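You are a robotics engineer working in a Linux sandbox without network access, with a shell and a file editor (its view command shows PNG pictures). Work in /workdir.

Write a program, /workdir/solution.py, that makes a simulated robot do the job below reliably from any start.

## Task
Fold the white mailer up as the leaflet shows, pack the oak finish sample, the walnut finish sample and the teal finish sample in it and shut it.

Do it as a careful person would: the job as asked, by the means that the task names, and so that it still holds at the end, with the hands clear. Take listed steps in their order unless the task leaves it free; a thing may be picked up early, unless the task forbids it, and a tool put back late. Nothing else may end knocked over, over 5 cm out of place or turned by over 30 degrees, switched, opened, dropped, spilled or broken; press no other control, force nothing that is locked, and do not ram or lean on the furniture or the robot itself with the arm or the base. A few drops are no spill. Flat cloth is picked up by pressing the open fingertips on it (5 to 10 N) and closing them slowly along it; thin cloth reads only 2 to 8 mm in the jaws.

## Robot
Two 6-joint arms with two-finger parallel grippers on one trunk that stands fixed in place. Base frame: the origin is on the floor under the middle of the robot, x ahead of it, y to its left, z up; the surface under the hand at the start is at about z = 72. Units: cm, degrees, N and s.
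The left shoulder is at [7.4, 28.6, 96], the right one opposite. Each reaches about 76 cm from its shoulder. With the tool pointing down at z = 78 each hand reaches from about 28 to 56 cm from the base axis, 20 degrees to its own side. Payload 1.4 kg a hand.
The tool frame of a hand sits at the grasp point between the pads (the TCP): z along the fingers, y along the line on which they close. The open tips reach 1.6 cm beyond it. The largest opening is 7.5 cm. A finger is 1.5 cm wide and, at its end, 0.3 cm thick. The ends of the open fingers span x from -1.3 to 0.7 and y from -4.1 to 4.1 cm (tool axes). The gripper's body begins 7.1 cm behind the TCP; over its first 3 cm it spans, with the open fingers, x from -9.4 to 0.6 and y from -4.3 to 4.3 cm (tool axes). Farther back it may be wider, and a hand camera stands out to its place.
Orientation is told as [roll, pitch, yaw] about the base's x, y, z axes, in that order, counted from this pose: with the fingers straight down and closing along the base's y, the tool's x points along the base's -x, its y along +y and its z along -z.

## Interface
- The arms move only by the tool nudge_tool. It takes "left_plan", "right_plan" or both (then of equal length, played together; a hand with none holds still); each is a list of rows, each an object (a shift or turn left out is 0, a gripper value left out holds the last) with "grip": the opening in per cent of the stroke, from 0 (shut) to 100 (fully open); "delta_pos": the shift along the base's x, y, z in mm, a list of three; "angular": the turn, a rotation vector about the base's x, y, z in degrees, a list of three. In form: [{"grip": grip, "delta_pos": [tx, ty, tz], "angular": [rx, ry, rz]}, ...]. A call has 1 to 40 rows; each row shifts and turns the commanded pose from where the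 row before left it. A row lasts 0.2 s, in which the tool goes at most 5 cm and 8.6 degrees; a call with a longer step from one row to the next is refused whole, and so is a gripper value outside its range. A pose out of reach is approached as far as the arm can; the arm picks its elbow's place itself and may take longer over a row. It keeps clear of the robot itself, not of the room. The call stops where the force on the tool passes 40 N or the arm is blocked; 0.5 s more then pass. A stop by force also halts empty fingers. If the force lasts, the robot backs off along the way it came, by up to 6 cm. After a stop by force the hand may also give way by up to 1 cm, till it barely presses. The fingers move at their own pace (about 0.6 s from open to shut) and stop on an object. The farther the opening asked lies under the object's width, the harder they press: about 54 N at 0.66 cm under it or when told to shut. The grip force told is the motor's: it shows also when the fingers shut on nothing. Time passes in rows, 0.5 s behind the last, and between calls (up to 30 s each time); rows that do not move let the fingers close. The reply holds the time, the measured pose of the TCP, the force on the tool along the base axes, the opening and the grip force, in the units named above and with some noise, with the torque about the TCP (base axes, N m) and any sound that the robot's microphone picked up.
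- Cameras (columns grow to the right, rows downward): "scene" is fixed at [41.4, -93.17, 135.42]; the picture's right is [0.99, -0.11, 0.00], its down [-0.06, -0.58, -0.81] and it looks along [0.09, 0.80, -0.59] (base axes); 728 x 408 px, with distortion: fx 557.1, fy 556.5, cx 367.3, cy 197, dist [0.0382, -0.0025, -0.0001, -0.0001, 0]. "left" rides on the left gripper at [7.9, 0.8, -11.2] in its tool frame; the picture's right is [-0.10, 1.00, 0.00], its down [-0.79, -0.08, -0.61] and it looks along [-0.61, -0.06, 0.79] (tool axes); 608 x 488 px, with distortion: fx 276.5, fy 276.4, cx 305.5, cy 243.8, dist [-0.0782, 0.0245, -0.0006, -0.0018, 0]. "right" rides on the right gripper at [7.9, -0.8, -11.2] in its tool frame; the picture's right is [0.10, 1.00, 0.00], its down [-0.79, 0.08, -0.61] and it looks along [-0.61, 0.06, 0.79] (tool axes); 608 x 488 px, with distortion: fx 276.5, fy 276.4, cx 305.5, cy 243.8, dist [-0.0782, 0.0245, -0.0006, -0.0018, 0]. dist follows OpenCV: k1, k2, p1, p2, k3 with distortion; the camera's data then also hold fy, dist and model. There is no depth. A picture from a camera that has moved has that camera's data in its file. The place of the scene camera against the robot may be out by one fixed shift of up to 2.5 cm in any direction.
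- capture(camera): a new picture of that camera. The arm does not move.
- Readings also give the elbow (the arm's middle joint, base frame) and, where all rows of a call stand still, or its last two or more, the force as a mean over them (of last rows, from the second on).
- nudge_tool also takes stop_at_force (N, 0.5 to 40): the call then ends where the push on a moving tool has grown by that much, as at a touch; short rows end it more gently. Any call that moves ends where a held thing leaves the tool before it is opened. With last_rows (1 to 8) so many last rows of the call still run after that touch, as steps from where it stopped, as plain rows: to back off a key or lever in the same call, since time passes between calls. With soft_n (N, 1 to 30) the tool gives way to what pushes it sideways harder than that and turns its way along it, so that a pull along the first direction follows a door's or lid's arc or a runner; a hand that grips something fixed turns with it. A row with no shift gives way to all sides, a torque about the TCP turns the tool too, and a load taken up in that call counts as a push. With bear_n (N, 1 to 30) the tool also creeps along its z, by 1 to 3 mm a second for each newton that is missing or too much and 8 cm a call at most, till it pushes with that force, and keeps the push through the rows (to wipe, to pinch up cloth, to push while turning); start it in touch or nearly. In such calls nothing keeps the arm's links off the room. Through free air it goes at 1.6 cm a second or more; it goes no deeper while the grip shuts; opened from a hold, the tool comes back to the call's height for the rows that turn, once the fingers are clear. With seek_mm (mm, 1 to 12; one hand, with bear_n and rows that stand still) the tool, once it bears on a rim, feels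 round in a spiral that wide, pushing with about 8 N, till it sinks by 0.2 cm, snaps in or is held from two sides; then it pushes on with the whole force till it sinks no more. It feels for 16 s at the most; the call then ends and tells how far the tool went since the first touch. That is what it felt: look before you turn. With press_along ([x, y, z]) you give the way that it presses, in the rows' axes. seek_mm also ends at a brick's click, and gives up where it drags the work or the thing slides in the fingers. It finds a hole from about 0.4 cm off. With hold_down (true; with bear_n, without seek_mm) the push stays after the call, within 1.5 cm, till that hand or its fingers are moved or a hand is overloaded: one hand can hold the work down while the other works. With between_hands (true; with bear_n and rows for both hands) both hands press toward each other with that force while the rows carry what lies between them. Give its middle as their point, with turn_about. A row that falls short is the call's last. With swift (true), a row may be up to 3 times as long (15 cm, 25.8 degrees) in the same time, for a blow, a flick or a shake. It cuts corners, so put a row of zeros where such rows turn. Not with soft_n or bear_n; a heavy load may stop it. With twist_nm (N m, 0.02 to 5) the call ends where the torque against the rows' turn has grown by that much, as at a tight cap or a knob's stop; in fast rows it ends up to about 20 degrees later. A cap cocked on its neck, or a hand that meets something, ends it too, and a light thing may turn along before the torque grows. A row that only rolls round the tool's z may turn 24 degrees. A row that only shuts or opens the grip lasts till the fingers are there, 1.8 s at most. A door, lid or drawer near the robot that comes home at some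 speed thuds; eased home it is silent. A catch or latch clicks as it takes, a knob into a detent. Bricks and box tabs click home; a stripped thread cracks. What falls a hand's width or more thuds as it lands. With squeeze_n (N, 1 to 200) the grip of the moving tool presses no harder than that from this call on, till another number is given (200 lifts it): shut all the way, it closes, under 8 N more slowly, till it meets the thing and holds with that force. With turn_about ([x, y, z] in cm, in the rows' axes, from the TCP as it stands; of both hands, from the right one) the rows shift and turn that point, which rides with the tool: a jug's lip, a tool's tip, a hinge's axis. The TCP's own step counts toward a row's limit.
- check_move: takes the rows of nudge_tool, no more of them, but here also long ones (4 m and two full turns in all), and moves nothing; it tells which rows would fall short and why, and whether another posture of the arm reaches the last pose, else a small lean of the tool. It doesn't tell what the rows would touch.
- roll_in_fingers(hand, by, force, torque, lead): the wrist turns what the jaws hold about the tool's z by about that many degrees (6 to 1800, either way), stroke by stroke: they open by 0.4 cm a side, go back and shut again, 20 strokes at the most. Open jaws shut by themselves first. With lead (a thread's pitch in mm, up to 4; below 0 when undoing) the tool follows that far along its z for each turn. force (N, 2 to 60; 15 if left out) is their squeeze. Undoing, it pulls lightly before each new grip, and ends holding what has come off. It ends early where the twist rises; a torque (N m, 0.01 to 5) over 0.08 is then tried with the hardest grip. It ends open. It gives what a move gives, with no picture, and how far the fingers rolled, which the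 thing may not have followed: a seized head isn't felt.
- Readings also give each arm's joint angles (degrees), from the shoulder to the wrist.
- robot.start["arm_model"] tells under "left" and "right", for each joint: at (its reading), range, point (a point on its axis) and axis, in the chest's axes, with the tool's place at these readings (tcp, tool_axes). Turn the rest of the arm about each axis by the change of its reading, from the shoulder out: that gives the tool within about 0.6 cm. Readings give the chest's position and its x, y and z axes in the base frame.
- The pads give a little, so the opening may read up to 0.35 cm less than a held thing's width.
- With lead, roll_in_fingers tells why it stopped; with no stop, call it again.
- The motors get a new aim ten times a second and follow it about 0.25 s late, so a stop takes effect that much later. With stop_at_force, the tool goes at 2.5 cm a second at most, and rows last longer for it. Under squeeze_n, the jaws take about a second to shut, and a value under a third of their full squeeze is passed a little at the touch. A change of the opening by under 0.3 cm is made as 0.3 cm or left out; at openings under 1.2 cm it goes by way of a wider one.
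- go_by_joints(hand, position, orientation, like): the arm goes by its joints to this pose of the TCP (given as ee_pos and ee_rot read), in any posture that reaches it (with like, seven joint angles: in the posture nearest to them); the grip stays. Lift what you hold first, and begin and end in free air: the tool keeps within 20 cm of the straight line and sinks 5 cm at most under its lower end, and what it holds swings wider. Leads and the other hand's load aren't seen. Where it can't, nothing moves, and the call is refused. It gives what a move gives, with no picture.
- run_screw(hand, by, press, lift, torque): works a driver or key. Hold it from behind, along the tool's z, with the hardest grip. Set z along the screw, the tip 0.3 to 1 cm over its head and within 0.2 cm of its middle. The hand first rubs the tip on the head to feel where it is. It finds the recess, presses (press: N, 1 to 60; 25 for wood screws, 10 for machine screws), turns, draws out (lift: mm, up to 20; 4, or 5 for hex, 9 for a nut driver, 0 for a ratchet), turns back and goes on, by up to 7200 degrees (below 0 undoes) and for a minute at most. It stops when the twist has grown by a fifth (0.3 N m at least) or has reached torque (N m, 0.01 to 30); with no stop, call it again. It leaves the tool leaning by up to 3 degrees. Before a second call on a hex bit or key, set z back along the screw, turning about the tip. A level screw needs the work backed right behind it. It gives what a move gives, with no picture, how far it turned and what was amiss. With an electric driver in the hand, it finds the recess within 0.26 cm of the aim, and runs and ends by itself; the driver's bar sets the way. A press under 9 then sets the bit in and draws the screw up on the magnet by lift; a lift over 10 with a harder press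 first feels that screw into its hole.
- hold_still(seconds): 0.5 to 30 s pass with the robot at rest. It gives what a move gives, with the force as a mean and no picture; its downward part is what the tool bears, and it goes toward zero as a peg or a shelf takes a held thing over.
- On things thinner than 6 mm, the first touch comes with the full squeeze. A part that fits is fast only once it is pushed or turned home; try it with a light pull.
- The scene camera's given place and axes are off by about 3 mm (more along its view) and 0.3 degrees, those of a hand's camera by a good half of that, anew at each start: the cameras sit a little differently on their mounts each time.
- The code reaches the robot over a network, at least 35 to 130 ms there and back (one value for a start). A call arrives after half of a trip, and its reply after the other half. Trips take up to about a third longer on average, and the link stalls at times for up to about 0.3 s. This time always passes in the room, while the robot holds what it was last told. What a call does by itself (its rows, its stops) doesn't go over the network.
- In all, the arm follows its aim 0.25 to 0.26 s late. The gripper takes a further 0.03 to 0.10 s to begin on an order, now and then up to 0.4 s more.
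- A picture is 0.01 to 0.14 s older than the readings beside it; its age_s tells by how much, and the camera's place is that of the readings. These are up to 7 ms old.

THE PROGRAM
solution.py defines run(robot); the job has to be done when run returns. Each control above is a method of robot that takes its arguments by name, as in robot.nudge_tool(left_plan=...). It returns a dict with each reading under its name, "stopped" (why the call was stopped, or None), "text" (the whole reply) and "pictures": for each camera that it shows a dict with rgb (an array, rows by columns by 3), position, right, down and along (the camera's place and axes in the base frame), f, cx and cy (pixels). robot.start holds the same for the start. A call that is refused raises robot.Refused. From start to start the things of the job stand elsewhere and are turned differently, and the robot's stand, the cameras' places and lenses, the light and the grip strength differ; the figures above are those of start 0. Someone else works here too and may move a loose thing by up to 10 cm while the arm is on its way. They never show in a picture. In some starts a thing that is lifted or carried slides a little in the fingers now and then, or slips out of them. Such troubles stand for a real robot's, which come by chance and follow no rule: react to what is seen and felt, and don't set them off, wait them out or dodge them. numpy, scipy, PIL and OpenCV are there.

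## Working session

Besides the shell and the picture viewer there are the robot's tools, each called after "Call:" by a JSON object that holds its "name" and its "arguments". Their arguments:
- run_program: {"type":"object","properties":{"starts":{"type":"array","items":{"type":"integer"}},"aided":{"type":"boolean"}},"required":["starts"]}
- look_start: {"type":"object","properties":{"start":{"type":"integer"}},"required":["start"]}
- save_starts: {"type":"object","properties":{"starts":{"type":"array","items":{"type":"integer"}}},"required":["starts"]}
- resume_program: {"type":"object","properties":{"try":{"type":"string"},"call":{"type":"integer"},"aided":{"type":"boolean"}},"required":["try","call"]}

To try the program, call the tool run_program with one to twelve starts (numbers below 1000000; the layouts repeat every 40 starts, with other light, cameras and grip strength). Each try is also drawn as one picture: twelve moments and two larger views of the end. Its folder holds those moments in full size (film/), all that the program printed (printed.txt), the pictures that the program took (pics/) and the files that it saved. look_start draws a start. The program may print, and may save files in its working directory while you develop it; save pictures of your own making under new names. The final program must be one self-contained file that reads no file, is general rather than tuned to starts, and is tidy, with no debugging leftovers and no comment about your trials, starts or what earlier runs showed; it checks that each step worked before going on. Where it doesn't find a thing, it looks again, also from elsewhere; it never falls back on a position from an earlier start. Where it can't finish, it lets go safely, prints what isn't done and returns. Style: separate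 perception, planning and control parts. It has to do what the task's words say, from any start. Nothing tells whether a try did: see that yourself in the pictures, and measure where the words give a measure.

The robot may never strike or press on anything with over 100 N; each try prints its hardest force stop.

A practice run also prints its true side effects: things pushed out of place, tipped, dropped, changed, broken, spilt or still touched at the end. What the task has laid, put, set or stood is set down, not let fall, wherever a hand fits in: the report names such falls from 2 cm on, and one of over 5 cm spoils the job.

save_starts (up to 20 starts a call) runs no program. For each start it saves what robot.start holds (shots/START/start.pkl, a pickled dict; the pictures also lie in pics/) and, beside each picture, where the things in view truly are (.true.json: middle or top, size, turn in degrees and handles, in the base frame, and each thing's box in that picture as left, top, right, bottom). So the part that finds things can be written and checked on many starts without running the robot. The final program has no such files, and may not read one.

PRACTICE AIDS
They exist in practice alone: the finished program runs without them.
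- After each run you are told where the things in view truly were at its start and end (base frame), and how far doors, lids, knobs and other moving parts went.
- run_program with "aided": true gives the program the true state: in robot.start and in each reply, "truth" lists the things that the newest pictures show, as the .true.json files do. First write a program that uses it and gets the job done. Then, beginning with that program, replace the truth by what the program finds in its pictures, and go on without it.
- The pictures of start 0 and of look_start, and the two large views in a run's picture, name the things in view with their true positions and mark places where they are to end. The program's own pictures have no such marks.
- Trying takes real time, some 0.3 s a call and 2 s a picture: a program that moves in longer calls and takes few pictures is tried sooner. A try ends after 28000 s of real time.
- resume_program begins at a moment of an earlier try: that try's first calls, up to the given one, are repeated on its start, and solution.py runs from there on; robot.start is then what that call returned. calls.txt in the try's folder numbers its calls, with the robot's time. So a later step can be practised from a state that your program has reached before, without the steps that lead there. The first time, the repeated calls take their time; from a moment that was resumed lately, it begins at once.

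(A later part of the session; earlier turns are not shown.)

```bash
cd /workdir; sed -n 301,600p src/f_job.py; cat src/g_run.py
```

```text
        arc, crown = Arc(vec(0, s * 9.83, 0.15), out, Z), Arc(vec(0, s * 9.5, 6.65), Z, -out)
        held = hands.aimed(-s)
        raised = held.moved(about(-9.83 * out, rot(X, s * 12))).pressing(-2 * Z)
        low = tilted(0, 0, s * 42)

        def under(a):
            attitude = tilted(0, -ramp(a, (30, 90), (0, 26)), s * ramp(a, (8, 50, 90), (42, 48, 30)))
            return tip_at(arc.point(a, ramp(a, (8, 60), (11.2, 10.8)), 0.4), attitude)

        hands.move({s: [tip_at(vec(0, s * 26, 9), tilted(0, 0, s * 38)), tip_at(vec(0, s * 25.5, 3), low)]})
        hands.move({-s: [held.pressing(-2 * Z), raised], s: tip_at(vec(0, s * 25.5, 0.8), low)}, step=1.5, turn=3, wait=1)
        hands.move({s: tip_at(vec(0, s * 21, 0.8), low)}, step=2)
        hands.move({-s: [held.pressing(-2 * Z), held]}, step=1.2, turn=3, wait=1)
        hands.move({s: [under(a) for a in range(10, 91, 10)]}, step=2.5)
        for a, opening, force in ((20, 3, 2), (45, 5, 3), (70, 6.5, 3), (95, 6.5, 3)):
            target = tip_at(crown.point(a, 4.3, 0.4), tilted(0, -32, s * ramp(a, (0, 80), (30, 0))), opening, -out)
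            hands.move({s: target.pressing(force * crown.normal(a))}, step=1.5)
        for y, z, opening, force in ((5.6, 5, 5.5, 3), (6.5, 3.6, 4.2, 2), (7.8, 2.8, 2.6, 1)):
            hands.move({s: tip_at(vec(0.3, s * y, z), tilted(0, -33, 0), opening, -out).pressing(-force * Z)}, step=1)
        pinch = tip_at(vec(0.5, s * 9.4, 1.7), tilted(0, -33, 0))
        hands.move({s: pinch.shifted(-0.7 * out).opened(3.2)}, step=1, wait=1)
        hands.move({s: pinch}, step=1, wait=5, squeeze_n=200)
        hands.move({s: [pinch.opened(1.5)] * 3 + [palm(s, 1.5, 8.3)]}, step=1, turn=4, wait=1)
        self.folded({f"{NAME[s]} {name}": angle for name, angle in (
            ("outer wall", 90), ("wall top", 70), ("inner wall", 108), ("front ear", 90), ("back ear", 90))})

    def press_home(self, s):
        """Presses on the side wall's top till its tabs click into the base."""
        hands = self.hands
        for force in (8, 15, 22):
            hands.move({s: palm(s, 0).pressing(-force * Z)}, step=0.7, turn=3, wait=3, squeeze_n=4)
            if "click" in hands.heard:
                hands.move({s: palm(s, 0).pressing(-max(force, 16) * Z)}, step=0.7, turn=3, wait=2)
                hands.move({s: palm(s, 0).pressing(-4 * Z)}, step=1, turn=3, wait=1)
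                self.folded({f"{NAME[s]} wall top": 86, f"{NAME[s]} inner wall": 94, "front wall": 90, "back wall": 90})
                return
        raise Trouble(f"the {NAME[s]} wall does not click home")

    def clamp_ears(self):
        """A side wall only locks while the front and the back wall both stand all but square.
        The left hand sets the front wall. The right takes both its ears at a measured height
        and so draws the back wall upright as its fingertips go down to the floor."""
        hands, angles = self.hands, self.tracker.angles
        front = about(front_wall_arc(5).centre, rot(Y, SQUARE - angles["front wall"]))
        floor = spot_at(vec(0.65, 0, 1.6), vec(0.9, -9.49, CARD), tilted(0, -39, 0))
        astride = floor.shifted(-0.35 * Y).opened(4.5)
        hands.move({LEFT: hands.aimed(LEFT).moved(front), RIGHT: [astride.shifted((-2, 0, 10)), astride.shifted(2 * Z)]})
        hands.hover(RIGHT, astride, np.clip((SQUARE + 0.3 - angles["back wall"]) / 11.2, 0.2, 1.2))
        here = hands.stance(RIGHT)
        hands.move({RIGHT: [here, here.opened(1.2)]}, wait=1)
        hands.move({RIGHT: here.opened(0)}, wait=4, squeeze_n=4)
        hands.move({RIGHT: floor.pressing(-10 * Z)}, step=0.5, turn=3, wait=2)
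        hands.move({RIGHT: floor.pressing(-12 * Z)}, step=0.5, turn=3, wait=3, squeeze_n=200)
        self.let_go(LEFT)
        self.holder = RIGHT
        self.folded({"front wall": SQUARE, "back wall": SQUARE, "right front ear": 90, "right back ear": 90})
        self.see(LEFT, [overview(LEFT)], loose={"back wall": 4, "front wall": 4, "lid": 2, "left wing": 3})

    def poke_wing(self, s):
        """Pushes a wing that leans forward out of the side flap's way."""
        poke = tip_at(vec(2.5, s * 13, 12.3), leaning(42, s * 125, -s * 90))
        self.hands.move({s: [poke.shifted((-3, s * 3, 2)), poke]})
        self.hands.move({s: poke.shifted(3.2 * X).pressing(1.5 * X)}, step=1.5, wait=1)
        self.hands.move({s: [poke, poke.shifted((-2, s * 6, 0))]}, step=2)

    def lock_wall(self, s):
        """Rolls a side wall over and locks it; the hand stays there as the holder."""
        hands, angles = self.hands, self.tracker.angles
        if angles[f"{NAME[s]} wing"] + angles["back wall"] + angles["lid"] > 91:
            self.poke_wing(s)
        self.roll_side_wall(s)
        self.press_home(s)
        grip = hands.stance(s).opened(0)
        hands.move({s: grip}, step=1, turn=3, wait=3, squeeze_n=30)
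        hands.move({s: grip.pressing(-12 * Z)}, step=0.8, turn=3, wait=1)
        self.let_go(-s)
        self.holder = s
        self.see(-s, [overview(-s)], loose={"lid": 2, f"{NAME[-s]} wing": 3, f"{NAME[-s]} back ear": 8})

    def move_to_middle(self):
        """The right hand takes the mailer to where both arms reach it well."""
        hands = self.hands
        grip = hands.aimed(RIGHT).pressing(0)
        points = np.vstack([footprint(self.tracker.angles), block((-6, 6), [-12], [0])])
        site = best_site(vec(42, 7), lambda xy: room(points, [(*xy, 0)], self.samples.values()))
        self.carry(RIGHT, grip, np.r_[site, 0])
        hands.move({RIGHT: grip.pressing(-12 * Z)}, step=0.8, turn=3, wait=1)
        self.folded({}, 1, 3)
        self.see(LEFT, [overview(LEFT)], loose={"lid": 2, "left wing": 3})

    # ---- lid flaps

    def fold_wing(self, s):
        hands = self.hands

        def push(a, force=0, behind=0.5):
            arc = Arc(vec(ramp(a, (0, 25, 70, 110), (5.65, 5.0, 5.1, 5.9)), s * 8.75, 12.4), s * Y, -X)
            point = arc.point(a, ramp(a, (0, 30, 110, 140), (3.8, 4.6, 4.6, 4.2)), behind)
            attitude = level_hand(s, ramp(a, (0, 45, 90, 165), (15, 35, 30, 60)))
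            return tip_at(point, attitude).pressing(force * arc.normal(a))

        start = push(0, behind=2.4)
        hands.move({s: [start.shifted((-6, s * 7.5, 1)), start.shifted((0, s * 4.5, 0)), start]})
        hands.move({s: [push(a, 2.3) for a in (*range(0, 151, 15), 160)]}, step=1)
        hands.dwell(8)
        hands.move({s: [push(a, behind=1) for a in (150, 125, 100, 75)] + [push(70).shifted((-2, s * 5, 2))]}, step=2.5)
        self.folded({f"{NAME[s]} wing": 88})
        self.see(s, [overview(s)], loose={"lid": 3, f"{NAME[s]} wing": 10})
        self.require(f"{NAME[s]} wing", 78)

    def hold_left_wall(self):
        hands = self.hands
        grip = tip_at(vec(-1.7, 9.4, 5.2), tilted(0, -54, 0))
        hands.move({LEFT: [grip.shifted(shift).opened(3.5) for shift in ((-4, 4, 9), (-1.5, 0, 5), (0, 0, 0))]}, step=2.5)
        hands.move({LEFT: grip}, wait=4, squeeze_n=30)
        hands.move({LEFT: grip.pressing(-10 * Z)}, step=1, turn=3, wait=1)
        self.holder = LEFT
        self.folded({})
        self.see(RIGHT, [overview(RIGHT)], loose={"lid": 2})

    def fold_tuck(self):
        """The jaws turn the tuck flap square; the upper finger then pushes it on, as it springs back."""
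        hands, arc = self.hands, Arc(vec(5.65, -3.5, 17.65), Z, -X)

        def fork(a):
            c, s = cos_sin(ramp(a, (0, 50), (56, 42)))
            z = s * Y - c * arc.along(a)
            x = -c * Y - s * arc.along(a)
            return np.c_[x, np.cross(z, x), z]

        def grip(a, opening=0):
            return tip_at(arc.point(a, 3.9), fork(a), opening)

        def push(a, opening=2.4):
            return tip_at(arc.point(a, 4.1, 0.15) + 0.6 * X, fork(78), opening, Z)

        hands.move({RIGHT: [tip_at(vec(0, -18, 22), fork(10), 4), grip(0, 4).drawn_back(7), grip(0, 4)]}, step=2.5)
        hands.move({RIGHT: grip(0)}, wait=4, squeeze_n=20)
        hands.move({RIGHT: [grip(a) for a in range(10, 81, 10)]}, turn=5, wait=2)
        hands.move({RIGHT: [push(82, 0.8).pressing(3 * arc.normal(82)), push(84).pressing(5 * arc.normal(84))]},
                   step=0.6, wait=1, squeeze_n=200)
        angle, force = 82, 5.5
        for _ in range(12):
            goal = min(angle + 15, 160)
            hands.move({RIGHT: push(goal).pressing(force * arc.normal((angle + goal) / 2))}, step=0.8, wait=1)
            finger = apply(hands.tool(RIGHT), apply(inverse(push(goal).pose), push(goal).point))
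            reached, radius = arc.polar(finger - 0.6 * X)
            if reached >= 152 or force >= 11 and reached < angle + 2:
                break
            angle, force = reached, np.clip(force + 2 * np.radians(goal - reached) * radius, 0, 11)
        hands.dwell(8)
        hands.move({RIGHT: [push(a) for a in (130, 105, 85)] + [push(85).drawn_back(6)]}, step=1.5)
        self.folded({"tuck": 82})
        self.see(RIGHT, [[tip_at(vec(-5, -14, 18), tilted(20, -15, -35), 4), overview(RIGHT)]], loose={"lid": 3, "tuck": 10})
        self.require("tuck", 68)

    # ---- samples

    def pack(self, name):
        hands = self.hands
        for height in (BOARD, 0, BOARD, 0):
            if self.pick(name, height):
                break
        else:
            raise Trouble(f"the {name} sample could not be picked up")
        level = CARD + len(self.packed) * SAMPLE[2]
        down = tip_at(vec(0.6, -1, level + 0.55), tilted(0, -35, 0))
        over = down.shifted((8.9 - level) * Z - 0.8 * X)
        beside = tip_at(vec(-2, -17, 9.5), tilted(30, -27, -12))
        hands.move({RIGHT: [beside, over, down.shifted(1.2 * Z)]})
        if hands.opening(RIGHT) < 4:
            raise Trouble(f"the {name} sample slipped out of the fingers")
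        hands.move({RIGHT: down.pressing(-2 * Z)}, step=0.7, wait=1)
        hands.move({RIGHT: down.opened(6.8)}, wait=3)
        hands.move({RIGHT: [over.opened(6.8), beside.opened(7.5)]})
        self.packed.append(name)
        self.folded({}, 0.2, 1)

    def pick(self, name, height):
        """Takes a sample that lies `height` over the table by its long sides."""
        hands = self.hands
        for _ in range(3):
            x, y, heading = self.samples[name]
            heading = wrap(heading - 65, 180) + 65
            site = on_table((x, y, heading)) @ pose(p=height * Z)
            grip = tip_at(vec(0, 0, 0.55), tilted(0, -35, 0), 7.4)
            hands.move({RIGHT: tip_at(vec(-2.5, 0, 9), tilted(0, -25, 0), 7.5)}, wait=1, frame=site)
            hands.settle(RIGHT)
            plane = pose(p=(x, y, TABLE + height + SAMPLE[2]))
            place = self.eyes.samples(RIGHT, plane, 16).get(name)
            if place is None:
                self.find_samples([name])
                continue
            self.samples[name] = place + (x, y, 0)
            if np.linalg.norm(place[:2]) < 2.5:
                break
        x, y, heading = self.samples[name]
        site = on_table((x, y, wrap(heading - 65, 180) + 65)) @ pose(p=height * Z)
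        hands.move({RIGHT: grip.shifted(3 * Z)}, frame=site)
        hands.move({RIGHT: grip}, step=1.5, wait=1, frame=site)
        hands.move({RIGHT: grip.opened(0)}, wait=4, frame=site, squeeze_n=30)
        hands.move({RIGHT: grip.opened(0).shifted(3 * Z)}, step=1.5, wait=1, frame=site)
        if abs(hands.opening(RIGHT) - SAMPLE[1]) < 0.6:
            return True
        hands.move({RIGHT: grip.shifted(6 * Z)}, frame=site, squeeze_n=200)
        return False

    def ready_to_pack(self):
        self.let_go(RIGHT)
        self.hands.move({RIGHT: tip_at(vec(-2, -18, 12), tilted(30, -25, -10), 7.5)})
        self.folded({})
        self.see(LEFT, [overview(LEFT).shifted((2, 9, 0))], loose={"lid": 2})

    # ---- shutting

    def shut_lid(self):
        """The left hand draws the lid down by its fold while the right guides the tuck flap in."""
        hands, arc = self.hands, Arc(vec(5.65, 0, 6.65), Z, -X)
        flat, slant = level_hand(LEFT, 35, 52), leaning(55, -116, -95)
        lower = -np.sign(flat[2, 1])

        def lid(a, push=2, bear=0):
            hook = spot_at(vec(0.65, 0.8 * lower, -0.6), arc.point(a, 11.15) + Y, flat)
            top = spot_at(vec(0.3, 0.25 * lower, 1.6), arc.point(a, 9.2, 0.15), flat)
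            shift = ramp(a, (46, 58), (0, 1)) * (top.pose - hook.pose)[:3, 3]
            return hook.shifted(shift).pressing(push * arc.normal(a) - bear * arc.along(a))

        def tuck(a, fold, force, radius=4.4, behind=0.15):
            flap = Arc(arc.point(a, 11) - 1.5 * Y, arc.along(a), arc.normal(a))
            return tip_at(flap.point(fold, radius, behind), slant).pressing(force * flap.normal(fold))

        def front(x, z):
            return tip_at(vec(x, -1.5, z), slant)

        hands.move({RIGHT: [tip_at(vec(-6, -12, 16), leaning(45, -120, 150)), tip_at(vec(-7, -10, 12), leaning(55, -116, -150)),
                            tip_at(vec(-8, -8, 9), slant)]}, squeeze_n=200)
        self.let_go(LEFT)
        hands.move({LEFT: [tip_at(vec(-3, 14, 15), level_hand(LEFT, 45, 50)), lid(0, 0).shifted((-4, 6, 5)),
                           lid(0, 0).shifted(2.5 * Z)], RIGHT: [front(-8, 7), front(-7.5, 4), front(-6.2, 3.7)]})
        hands.move({LEFT: lid(0, 0, 2)}, step=1, wait=1)
        hands.move({LEFT: [lid(a, 2, ramp(a, (15, 45), (2, 0.5))) for a in range(5, 46, 5)]}, step=1)
        hands.move({RIGHT: [front(-8.5, 5), front(-9, 10.5)], LEFT: [lid(45, 1.5), lid(47, 1.5)]}, step=1.5)
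        hands.move({RIGHT: [tuck(47, 80, 0, behind=2.2), tuck(47, 80, 1), tuck(47, 92, 3.5)]}, step=1, wait=1)
        hands.move({RIGHT: [tuck(47, 104, 5), tuck(47, 118, 6)]}, step=1, wait=1)
        for a, fold in ((53, 118), (59, 114), (65, 108)):
            hands.move({LEFT: lid(a, 3), RIGHT: tuck(a, fold, 5, ramp(a, (47, 65), (4.4, 3.7)))}, step=1, wait=1)
        hands.move({RIGHT: [tuck(65, 100, 0, 3.4, 1), front(-9, 10), front(-11, 11).shifted(-4 * Y)]}, step=1.5)
        hands.move({LEFT: [lid(a) for a in (72, 78, 84, 90)]}, step=1, wait=1)
        for force in (6, 12):
            hands.move({LEFT: lid(90, force)}, step=0.7, wait=2)
        hands.dwell(3)
        hands.move({LEFT: [lid(90, 0), lid(90, 0).shifted((0, 3, 9))]}, step=1.5)
        hands.move({RIGHT: [tip_at(vec(-8, -12, 16), leaning(45, -116, -150)), overview(RIGHT)], LEFT: overview(LEFT)}, wait=1)
        self.folded({"lid": 90, "tuck": 90}, 0.6, 3)
        self.see(LEFT, loose={"lid": 5})
        self.require("lid", 85)

    def steps(self):
        return [("find the mailer and the samples", self.survey),
                ("turn the blank", self.turn_blank),
                ("stand the back wall up", self.stand_back_wall),
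                ("fold the front wall", self.fold_front_wall),
                ("fold the back wall", self.fold_back_wall),
                ("turn the mailer", self.hold_front_wall),
                ("fold the right ears", lambda: self.fold_ears(RIGHT)),
                ("set the long walls square", self.clamp_ears),
                ("fold the left ears", lambda: self.fold_ears(LEFT)),
                ("lock the left wall", lambda: self.lock_wall(LEFT)),
                ("fold the right back ear home", lambda: self.fold_ear(RIGHT, 1)),
                ("lock the right wall", lambda: self.lock_wall(RIGHT)),
                ("move the mailer", self.move_to_middle),
                ("fold the left wing", lambda: self.fold_wing(LEFT)),
                ("free the right hand", self.ready_to_pack),
                *[(f"pack the {name} sample", lambda name=name: self.pack(name)) for name in SAMPLES],
                ("hold the mailer", self.hold_left_wall),
                ("fold the right wing", lambda: self.fold_wing(RIGHT)),
                ("fold the tuck flap", self.fold_tuck),
                ("shut the lid", self.shut_lid)]


def run(robot):
    job = Job(robot)
    steps = job.steps()
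    for i, (_, step) in enumerate(steps):
        try:
            step()
        except Trouble as trouble:
            print(f"Stopped, as {trouble}. Not done: {', '.join(text for text, _ in steps[i:])}.")
            return
    print("The mailer is folded, packed and shut.")
```

```bash
cd /workdir; ls; cat build.py lg.sh; ls src dev 2>/dev/null; cat dev*.py 2>/dev/null | head -200
```

```text
blank.py
build.py
dev.py
e1.py
e10.py
e11.py
e12.py
e13.py
e14.py
e15.py
e2.py
e3.py
e4.py
e5.py
e6.py
e6b.py
e7.py
e8.py
e9.py
fake.py
lg.sh
lg2.sh
lg3.sh
lib0.py
lib1.py
mk.sh
model.py
off.py
pb.py
pc.py
pics
res.py
resume.py
runs
shots
solution.py
src
start0
tmp
x1.py
"""build.py [final] [cheat] [last=N] [resume=RUN_START:STEP] [x=file]"""
import sys,glob,pickle,base64,zlib
A=dict((a.split('=')+[1])[:2] for a in sys.argv[1:])
s=''.join(open(f).read() for f in sorted(glob.glob('/workdir/src/[a-z]_*.py')))
if 'final' not in A:
    s+=open('/workdir/dev.py').read()
    if 'cheat' in A: s+='CHEAT = True\n'
    if 'last' in A: s+=f"LAST = {A['last']}\n"
    if 'x' in A: s+=open('/workdir/'+A['x']+'.py').read()
    if 'resume' in A:
        r,k=A['resume'].split(':');r=r.split('_');d=glob.glob(f'/workdir/runs/{int(r[0]):03d}_start'+(r[1] if len(r)>1 else '*'))[0]
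        ck=[c for c in pickle.load(open(d+'/ck.pkl','rb')) if (c['calls']==int(k[1:]) if k[0]=='c' else c['step']==int(k))][0]
        if 'step' in A: ck['step']=int(A['step'])
        s+="RESUME = pickle.loads(zlib.decompress(base64.b64decode(%r)))\nMODEL = RESUME['model']\n"%base64.b64encode(zlib.compress(pickle.dumps(ck)))
        s+='''def _init(self, start):
    self.arms = {s: Arm(MODEL['arm_model'][name], np.array(MODEL['chest position'], float)) for s, name in NAME.items()}
    self.__dict__.update(RESUME['tr'] | dict(arms=self.arms))
Tracker.__init__ = _init
_hinit = Hands.__init__
def _hands(self, robot, tracker):
    robot.start = dict(robot.start, **RESUME['reply']); _hinit(self, robot, tracker)
Hands.__init__ = _hands
'''
        print('resume',d.split('/')[-1],'call',ck['calls'])
open('/workdir/solution.py','w').write(s);compile(s,'s','exec')
#!/bin/bash
# lg.sh RUN_START [from step] [to step]
d=$(ls -d /workdir/runs/$(printf %03d ${1%%_*})_start${1##*_} ); awk -v a=${2:-0} -v b=${3:-99} '/^== /{s=$2} s>=a&&s<=b' $d/log.txt | cut -c1-${W:-230}
src:
a_geometry.py
b_models.py
c_perception.py
d_control.py
e_plan.py
f_job.py
g_run.py


# ================= development harness (not part of the final program)
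import base64, inspect, pickle, time, traceback, zlib
np.set_printoptions(precision=1, suppress=True, linewidth=200)
_final_run = run


class Spy:
    def __init__(s, robot):
        s._r = robot; s.start = robot.start; s.Refused = robot.Refused; s.calls = 0; s.now = {}; s.T = {}; s.t = robot.start.get('t', 0)
        s.note(robot.start); s.shown = {}
    def note(s, r):
        s.t = r.get('t', s.t); s.now = {t['name']: t for t in r.get('truth', [])}; s.T.update(s.now)
    def __getattr__(s, k):
        def f(**kw):
            r = getattr(s._r, k)(**kw); s.calls += 1; s.note(r); s.last = r; return r
        return f
    def angles(s):
        o = {}
        for n, t in s.now.items():
            if 'now' in t: o[n.replace('white mailer ', '').replace('lid wing', 'wing').replace('tuck flap', 'tuck')] = t['now']
        return o
    def changes(s):
        o = []
        for n, a in sorted(s.angles().items()):
            if abs(a - s.shown.get(n, 0)) >= 1.5: s.shown[n] = a; o.append('%s=%.0f' % (short(n), a))
        return ' '.join(o)
    def place(s):
        m = s.now.get('white mailer')
        if not m: return None
        a = m['yaw']; v = [wrap(np.degrees(np.arctan2(t['axis'][1], t['axis'][0])) - a, 90) for t in s.now.values() if 'axis' in t and abs(t['axis'][2]) < .03]
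        v = [x for x in v if abs(x) < .7]
        return np.r_[m['centre'][:2], wrap(a + 90 + (np.mean(v) if v else 0))]


def short(n): return n if ' ' not in n else ''.join(w[0] for w in n.split())
def log(*a): print(' '.join(' '.join(str(x) for x in a).split()).replace('[ ', '[').replace(' ]', ']'), file=open('log.txt', 'a'))
def caller():
    for f in inspect.stack(0)[2:]:
        if isinstance(f.frame.f_locals.get('self'), Job) or f.function.startswith('x_'): return '%s:%d' % (f.function[:12], f.lineno)
def planar(T): return np.r_[T[:2, 3], np.degrees(np.arctan2(T[1, 0], T[0, 0]))]


def run(robot):
    spy = Spy(robot); job = Job(spy); H, E = job.hands, job.eyes; D = dict(G=None, pics=[], ck=[]); first = 0; t0 = time.process_time()
    def true_place():
        p = spy.place()
        return None if p is None or D['G'] is None else planar(D['G'] @ on_table(p))
    def box_error(always=False):
        p = true_place()
        if p is None: return ''
        e = planar(inverse(H.frame) @ on_table(p)); t = spy.now['white mailer']['tilt']; d = e - D.get('e', 0 * e)
        if not always and np.hypot(d[0], d[1]) < .25 and abs(d[2]) < 1: return ' tilt%d' % t if t > 1 else ''
        D['e'] = e
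        return 'B%s' % e + (' tilt%d' % t if t > 1 else '')
    move = H.move
    def logged_move(paths, *a, **kw):
        try: move(paths, *a, **kw)
        finally:
            o = []
            for s in paths:
                e = H.frame[:3, :3].T @ (H.tip(s, WORLD) - apply(H.target[s].pose, TIP))
                o.append('%s%s%s%s%s' % (NAME[s][0].upper(), H.tip(s), 'l%.0f' % np.degrees(np.arccos(-H.tool(s)[2, 2])) if LEAN else '', 'e%s' % e if np.linalg.norm(e) > .55 else '', ' o%.1f' % H.opening(s) if H.opening(s) > .05 else ''))
            x = {l for l in H.heard.split('\n') if any(k in l for k in ('heard', 'short by', 'stopped', 'left the')) and not l.startswith(('stops so', 'stopped: None'))}
            D['ck'].append(pickle.loads(pickle.dumps(dict(state(), step=None))))
            log('%.0f#%d' % (spy.t, spy.calls), caller(), *o, spy.changes(), box_error(), *[l[:150] for l in x])
    H.move = logged_move
    picture = E.picture
    def logged_picture(s):
        tr = job.tracker; o = picture(s); p = spy.last['pictures'].get(NAME[s])
        if p: D['pics'].append(dict(s=s, pic=dict(p, rgb=None), png=cv2.imencode('.png', np.asarray(p['rgb']))[1], joints=o[1], state=tr.state.copy(), cov=tr.covariance.copy(), angles=dict(tr.angles), truth=dict(spy.now), true_place=true_place(),
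                               true_angles=dict(spy.shown, **spy.angles()), tools={h: (H.tool(h, WORLD), H.opening(h)) for h in NAME}, where=caller(), t=spy.t))
        return o
    E.picture = logged_picture
    look = E.look
    def logged_look(s, loose=None, *a, **kw):
        if FAKE: return True
        fit = look(s, loose, *a, **kw); tr = job.tracker; A = spy.angles(); D['pics'][-1].update(loose=loose, args=(a, kw))
        log('  LOOK', len(D['pics']) - 1, NAME[s], 'share %.2f score %d' % (fit.share(), fit.score) if fit else 'FAILED', tr.place, box_error(True),
            *['%s %.0f/%s' % (short(n), tr.angles[n], '%.0f' % A[n] if n in A else '?') for n in dict.fromkeys([*(loose or ()), *[n for n in A if abs(A[n] - tr.angles[n]) > 8]])])
        if CHEAT and true_place() is not None:
            tr.angles.update(A); e = true_place() - tr.place
            if np.hypot(e[0], e[1]) > .6 or abs(wrap(e[2])) > 2.5: log('  CHEAT'); tr.state[:3] += np.r_[e[:2], wrap(e[2])]
            return fit or True
        return fit
    E.look = logged_look
    samples = E.samples
    def logged_samples(s, plane, span):
        o = samples(s, plane, span); D['pics'][-1].update(plane=plane, span=span); log('  SAMPLES', len(D['pics']) - 1, *['%s%s' % (k[0], v) for k, v in o.items()]); return o
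    if not FAKE: E.samples = logged_samples
    def state(): return dict(tr={k: v for k, v in job.tracker.__dict__.items() if k not in ('arms', 'expect')}, hands={k: v for k, v in H.__dict__.items() if k in ('command', 'grip', 'unsure')}, target={s: tuple(t) for s, t in H.target.items()},
                             job={k: v for k, v in job.__dict__.items() if k not in ('tracker', 'hands', 'eyes', 'steps')}, G=D['G'], calls=spy.calls, shown=spy.shown, reply={k: v for k, v in H.reply.items() if k not in ('pictures', 'truth', 'arm_model')}, model=MODEL or {k: robot.start[k] for k in ('arm_model', 'chest position')})
    if RESUME:
        st = RESUME; job.tracker.__dict__.update(st['tr'] | dict(arms=job.tracker.arms)); H.__dict__.update(st['hands']); H.target = {s: Target(*t) for s, t in st['target'].items()}
        job.__dict__.update(st['job']); D['G'] = st['G']; spy.calls = st['calls']; spy.shown = st['shown']; first = st['step'] or 0; H.reply = st['reply']
    steps = job.steps(); count = [0]
    def wrapped(i, text, step):
        def f():
            if i == 1 and D['G'] is None and spy.place() is not None: D['G'] = H.frame @ inverse(on_table(spy.place()))
            if not any(c['step'] == i for c in D['ck']): D['ck'].append(pickle.loads(pickle.dumps(dict(state(), step=i))))
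            log('==', i, text, 'call', spy.calls)
            if i >= LAST: raise KeyboardInterrupt
            try: step()
            except Trouble as e: log('!! TROUBLE', e); raise
        return f
    job.steps = lambda: [(text, wrapped(i, text, step)) for i, (text, step) in enumerate(steps)][first:]
    real = Job; globals()['Job'] = type('J', (), dict(__new__=lambda c, r: job)); globals()['caller'].__globals__['Job0'] = real
    try:
        if FAKE: robot.attach(job, globals())
        if EXPERIMENT: EXPERIMENT(job, spy)
        else: _final_run(robot)
    except KeyboardInterrupt: pass
    except Trouble as e: log('!! TROUBLE', e)
    except Exception: log(traceback.format_exc()); print(traceback.format_exc()[-500:])
    finally:
        log('END t %.0f cpu %.0f' % (spy.t, time.process_time() - t0), *['%s=%.0f' % (short(n), a) for n, a in spy.shown.items()])
        pickle.dump(D['pics'], open('pics.pkl', 'wb')); pickle.dump(D['ck'], open('ck.pkl', 'wb'))


def caller():
    f = inspect.currentframe().f_back.f_back
    while f:
        if type(f.f_locals.get('self')).__name__ == 'Job' and f.f_code.co_name not in ('see', '<lambda>') or f.f_code.co_name.startswith('x_'): return '%s:%d' % (f.f_code.co_name[:9], f.f_lineno)
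        f = f.f_back


LEAN = True; FAKE = False; CHEAT = False; RESUME = None; MODEL = None; LAST = 99; EXPERIMENT = None
```

```bash
cd /workdir; ./lg.sh 81_21 19 22
```

```text
== 19 fold the right wing call 279
531#280 fold_wing:1264 R[8.5 -12.9 12.7]l65e[0.5 -0.3 0.3]
537#281 fold_wing:1265 R[4.7 -5.1 12.8]l66e[0.7 -0.1 0.4] lid=-5 rw=161 B[-0.2 -0.3 -0.4]
548#283 fold_wing:1267 R[-0.6 -15.8 14.1]l65 rw=96
551#284 fold_wing:1269 R[-6.6 -12.1 19.2]l11 o7.5 lid=-2
LOOK 10 right share 0.94 score 115 [42.7 7.6 0.1] B[-0. -0.1 0.4] lid -2/-2 rw 95/96
== 20 fold the tuck flap call 285
555#286 fold_tuck:1298 R[6. -3.5 21.9]l56 o4.0
559#287 fold_tuck:1299 R[5.9 -3.6 21.4]l56 o0.2 lid=0
564#288 fold_tuck:1300 R[2.2 -3.7 18.5]l83 o0.2 tuck=79
568#289 fold_tuck:1301 R[2.3 -3.5 17.4]l82 o2.5 tuck=81
569#290 fold_tuck:1306 R[2.3 -3.6 16.1]l82 o2.5 tuck=104
570#291 fold_tuck:1306 R[2.6 -3.7 15.2]l81 o2.5 lid=2 tuck=121
571#292 fold_tuck:1306 R[3.2 -3.7 14.9]l82e[0.6 -0.2 0.6] o2.5 lid=0 tuck=131
573#293 fold_tuck:1306 R[3.9 -3.8 14.6]l83e[0.9 -0.3 0.9] o2.5 lid=-2 tuck=138
574#294 fold_tuck:1306 R[4.2 -4.5 12.3]l80e[0.6 -1. -0.9] o2.5 lid=-5 tuck=154
586#296 fold_tuck:1313 R[-2.1 -7.3 17.6]l81 o2.4 tuck=94
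590#297 fold_tuck:1315 R[-6.8 -12.2 19.1]l10 o7.5 lid=-1
LOOK 11 right share 0.94 score 129 [42.8 7.6 0.5] B[-0. -0.1 0.6] lid -1/-1 tuck 96/?
== 21 shut the lid call 298
595#299 shut_lid:1396 R[-7.5 -8.1 9.1]l55
598#300 let_go:1107 L[-2.1 9.5 5.4]l54 o0.9
599#301 let_go:1108 L[-2. 9.4 5.5]l54 o3.0 liw=95
600#302 let_go:1109 L[-4.3 9.1 10.6]l55 o3.0
604#303 shut_lid:1399 L[7.6 -0.4 19.8]l52 R[-6.2 -1.6 3.8]l55
606#304 shut_lid:1401 L[7.5 -0.3 17.2]l51
609#305 shut_lid:1402 L[-0.1 -0.8 14.5]l53e[0.3 -0.3 0.7] fw=90 lid=40
611#306 shut_lid:1403 R[-8.8 -1.6 10.6]l55 L[-0.4 -0.7 14.2]l53e[0.3 -0.3 0.7] bw=91 lid=42
614#307 shut_lid:1404 R[-4.8 -2.5 10.]l53e[0.6 -1. -0.9] tuck=110
615#308 shut_lid:1405 R[-2.1 -2.9 10.]l55e[1.6 -1.4 0.1] tuck=141
617#309 shut_lid:1407 L[-1. -0.7 13.4]l53e[0.3 -0.5 0.9] R[-2.2 -2.7 9.3]l55e[1.8 -1.2 0.2] lid=48 tuck=143
618#310 shut_lid:1407 L[-1.6 -0.5 12.6]l54e[0.2 -0.6 0.9] R[-2.6 -2.8 8.5]l54e[1.8 -1.3 0.1] lid=54
619#311 shut_lid:1407 L[-1.9 -0.5 11.7]l54e[0.4 -0.6 0.8] R[-3. -2.7 7.8]l55e[1.9 -1.2 0.1] lid=60 tuck=139
622#312 shut_lid:1408 R[-10.7 -5.3 10.9]l55 tuck=106
623#313 shut_lid:1409 L[-3. -0.4 7.6]l53e[0.2 -0.5 0.6] lid=85 tuck=96
625#314 shut_lid:1411 L[-3.3 0. 6.6]l51 lid=91
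627#315 shut_lid:1411 L[-3.1 0. 6.7]l51
633#317 shut_lid:1413 L[-3.3 2.7 15.8]l52 lid=73 tuck=102
638#318 shut_lid:1414 R[-6.6 -12.1 19.4]l10e[0.4 -0.1 0.4] o7.5 L[-7. 11.6 19.2]l11 o7.5
LOOK 12 left share 0.86 score 109 [42.8 7.4 0.9] B[0.1 0.2 0.2] lid 91/73 tuck 90/102
!! TROUBLE the lid is not folded far enough
END t 638 cpu 4 bw=91 fw=90 lbe=89 rbe=89 rfe=90 rw=96 lfe=89 row=90 liw=95 low=90 lwt=83 lid=73 riw=98 rwt=80 lw=92 tuck=102
```

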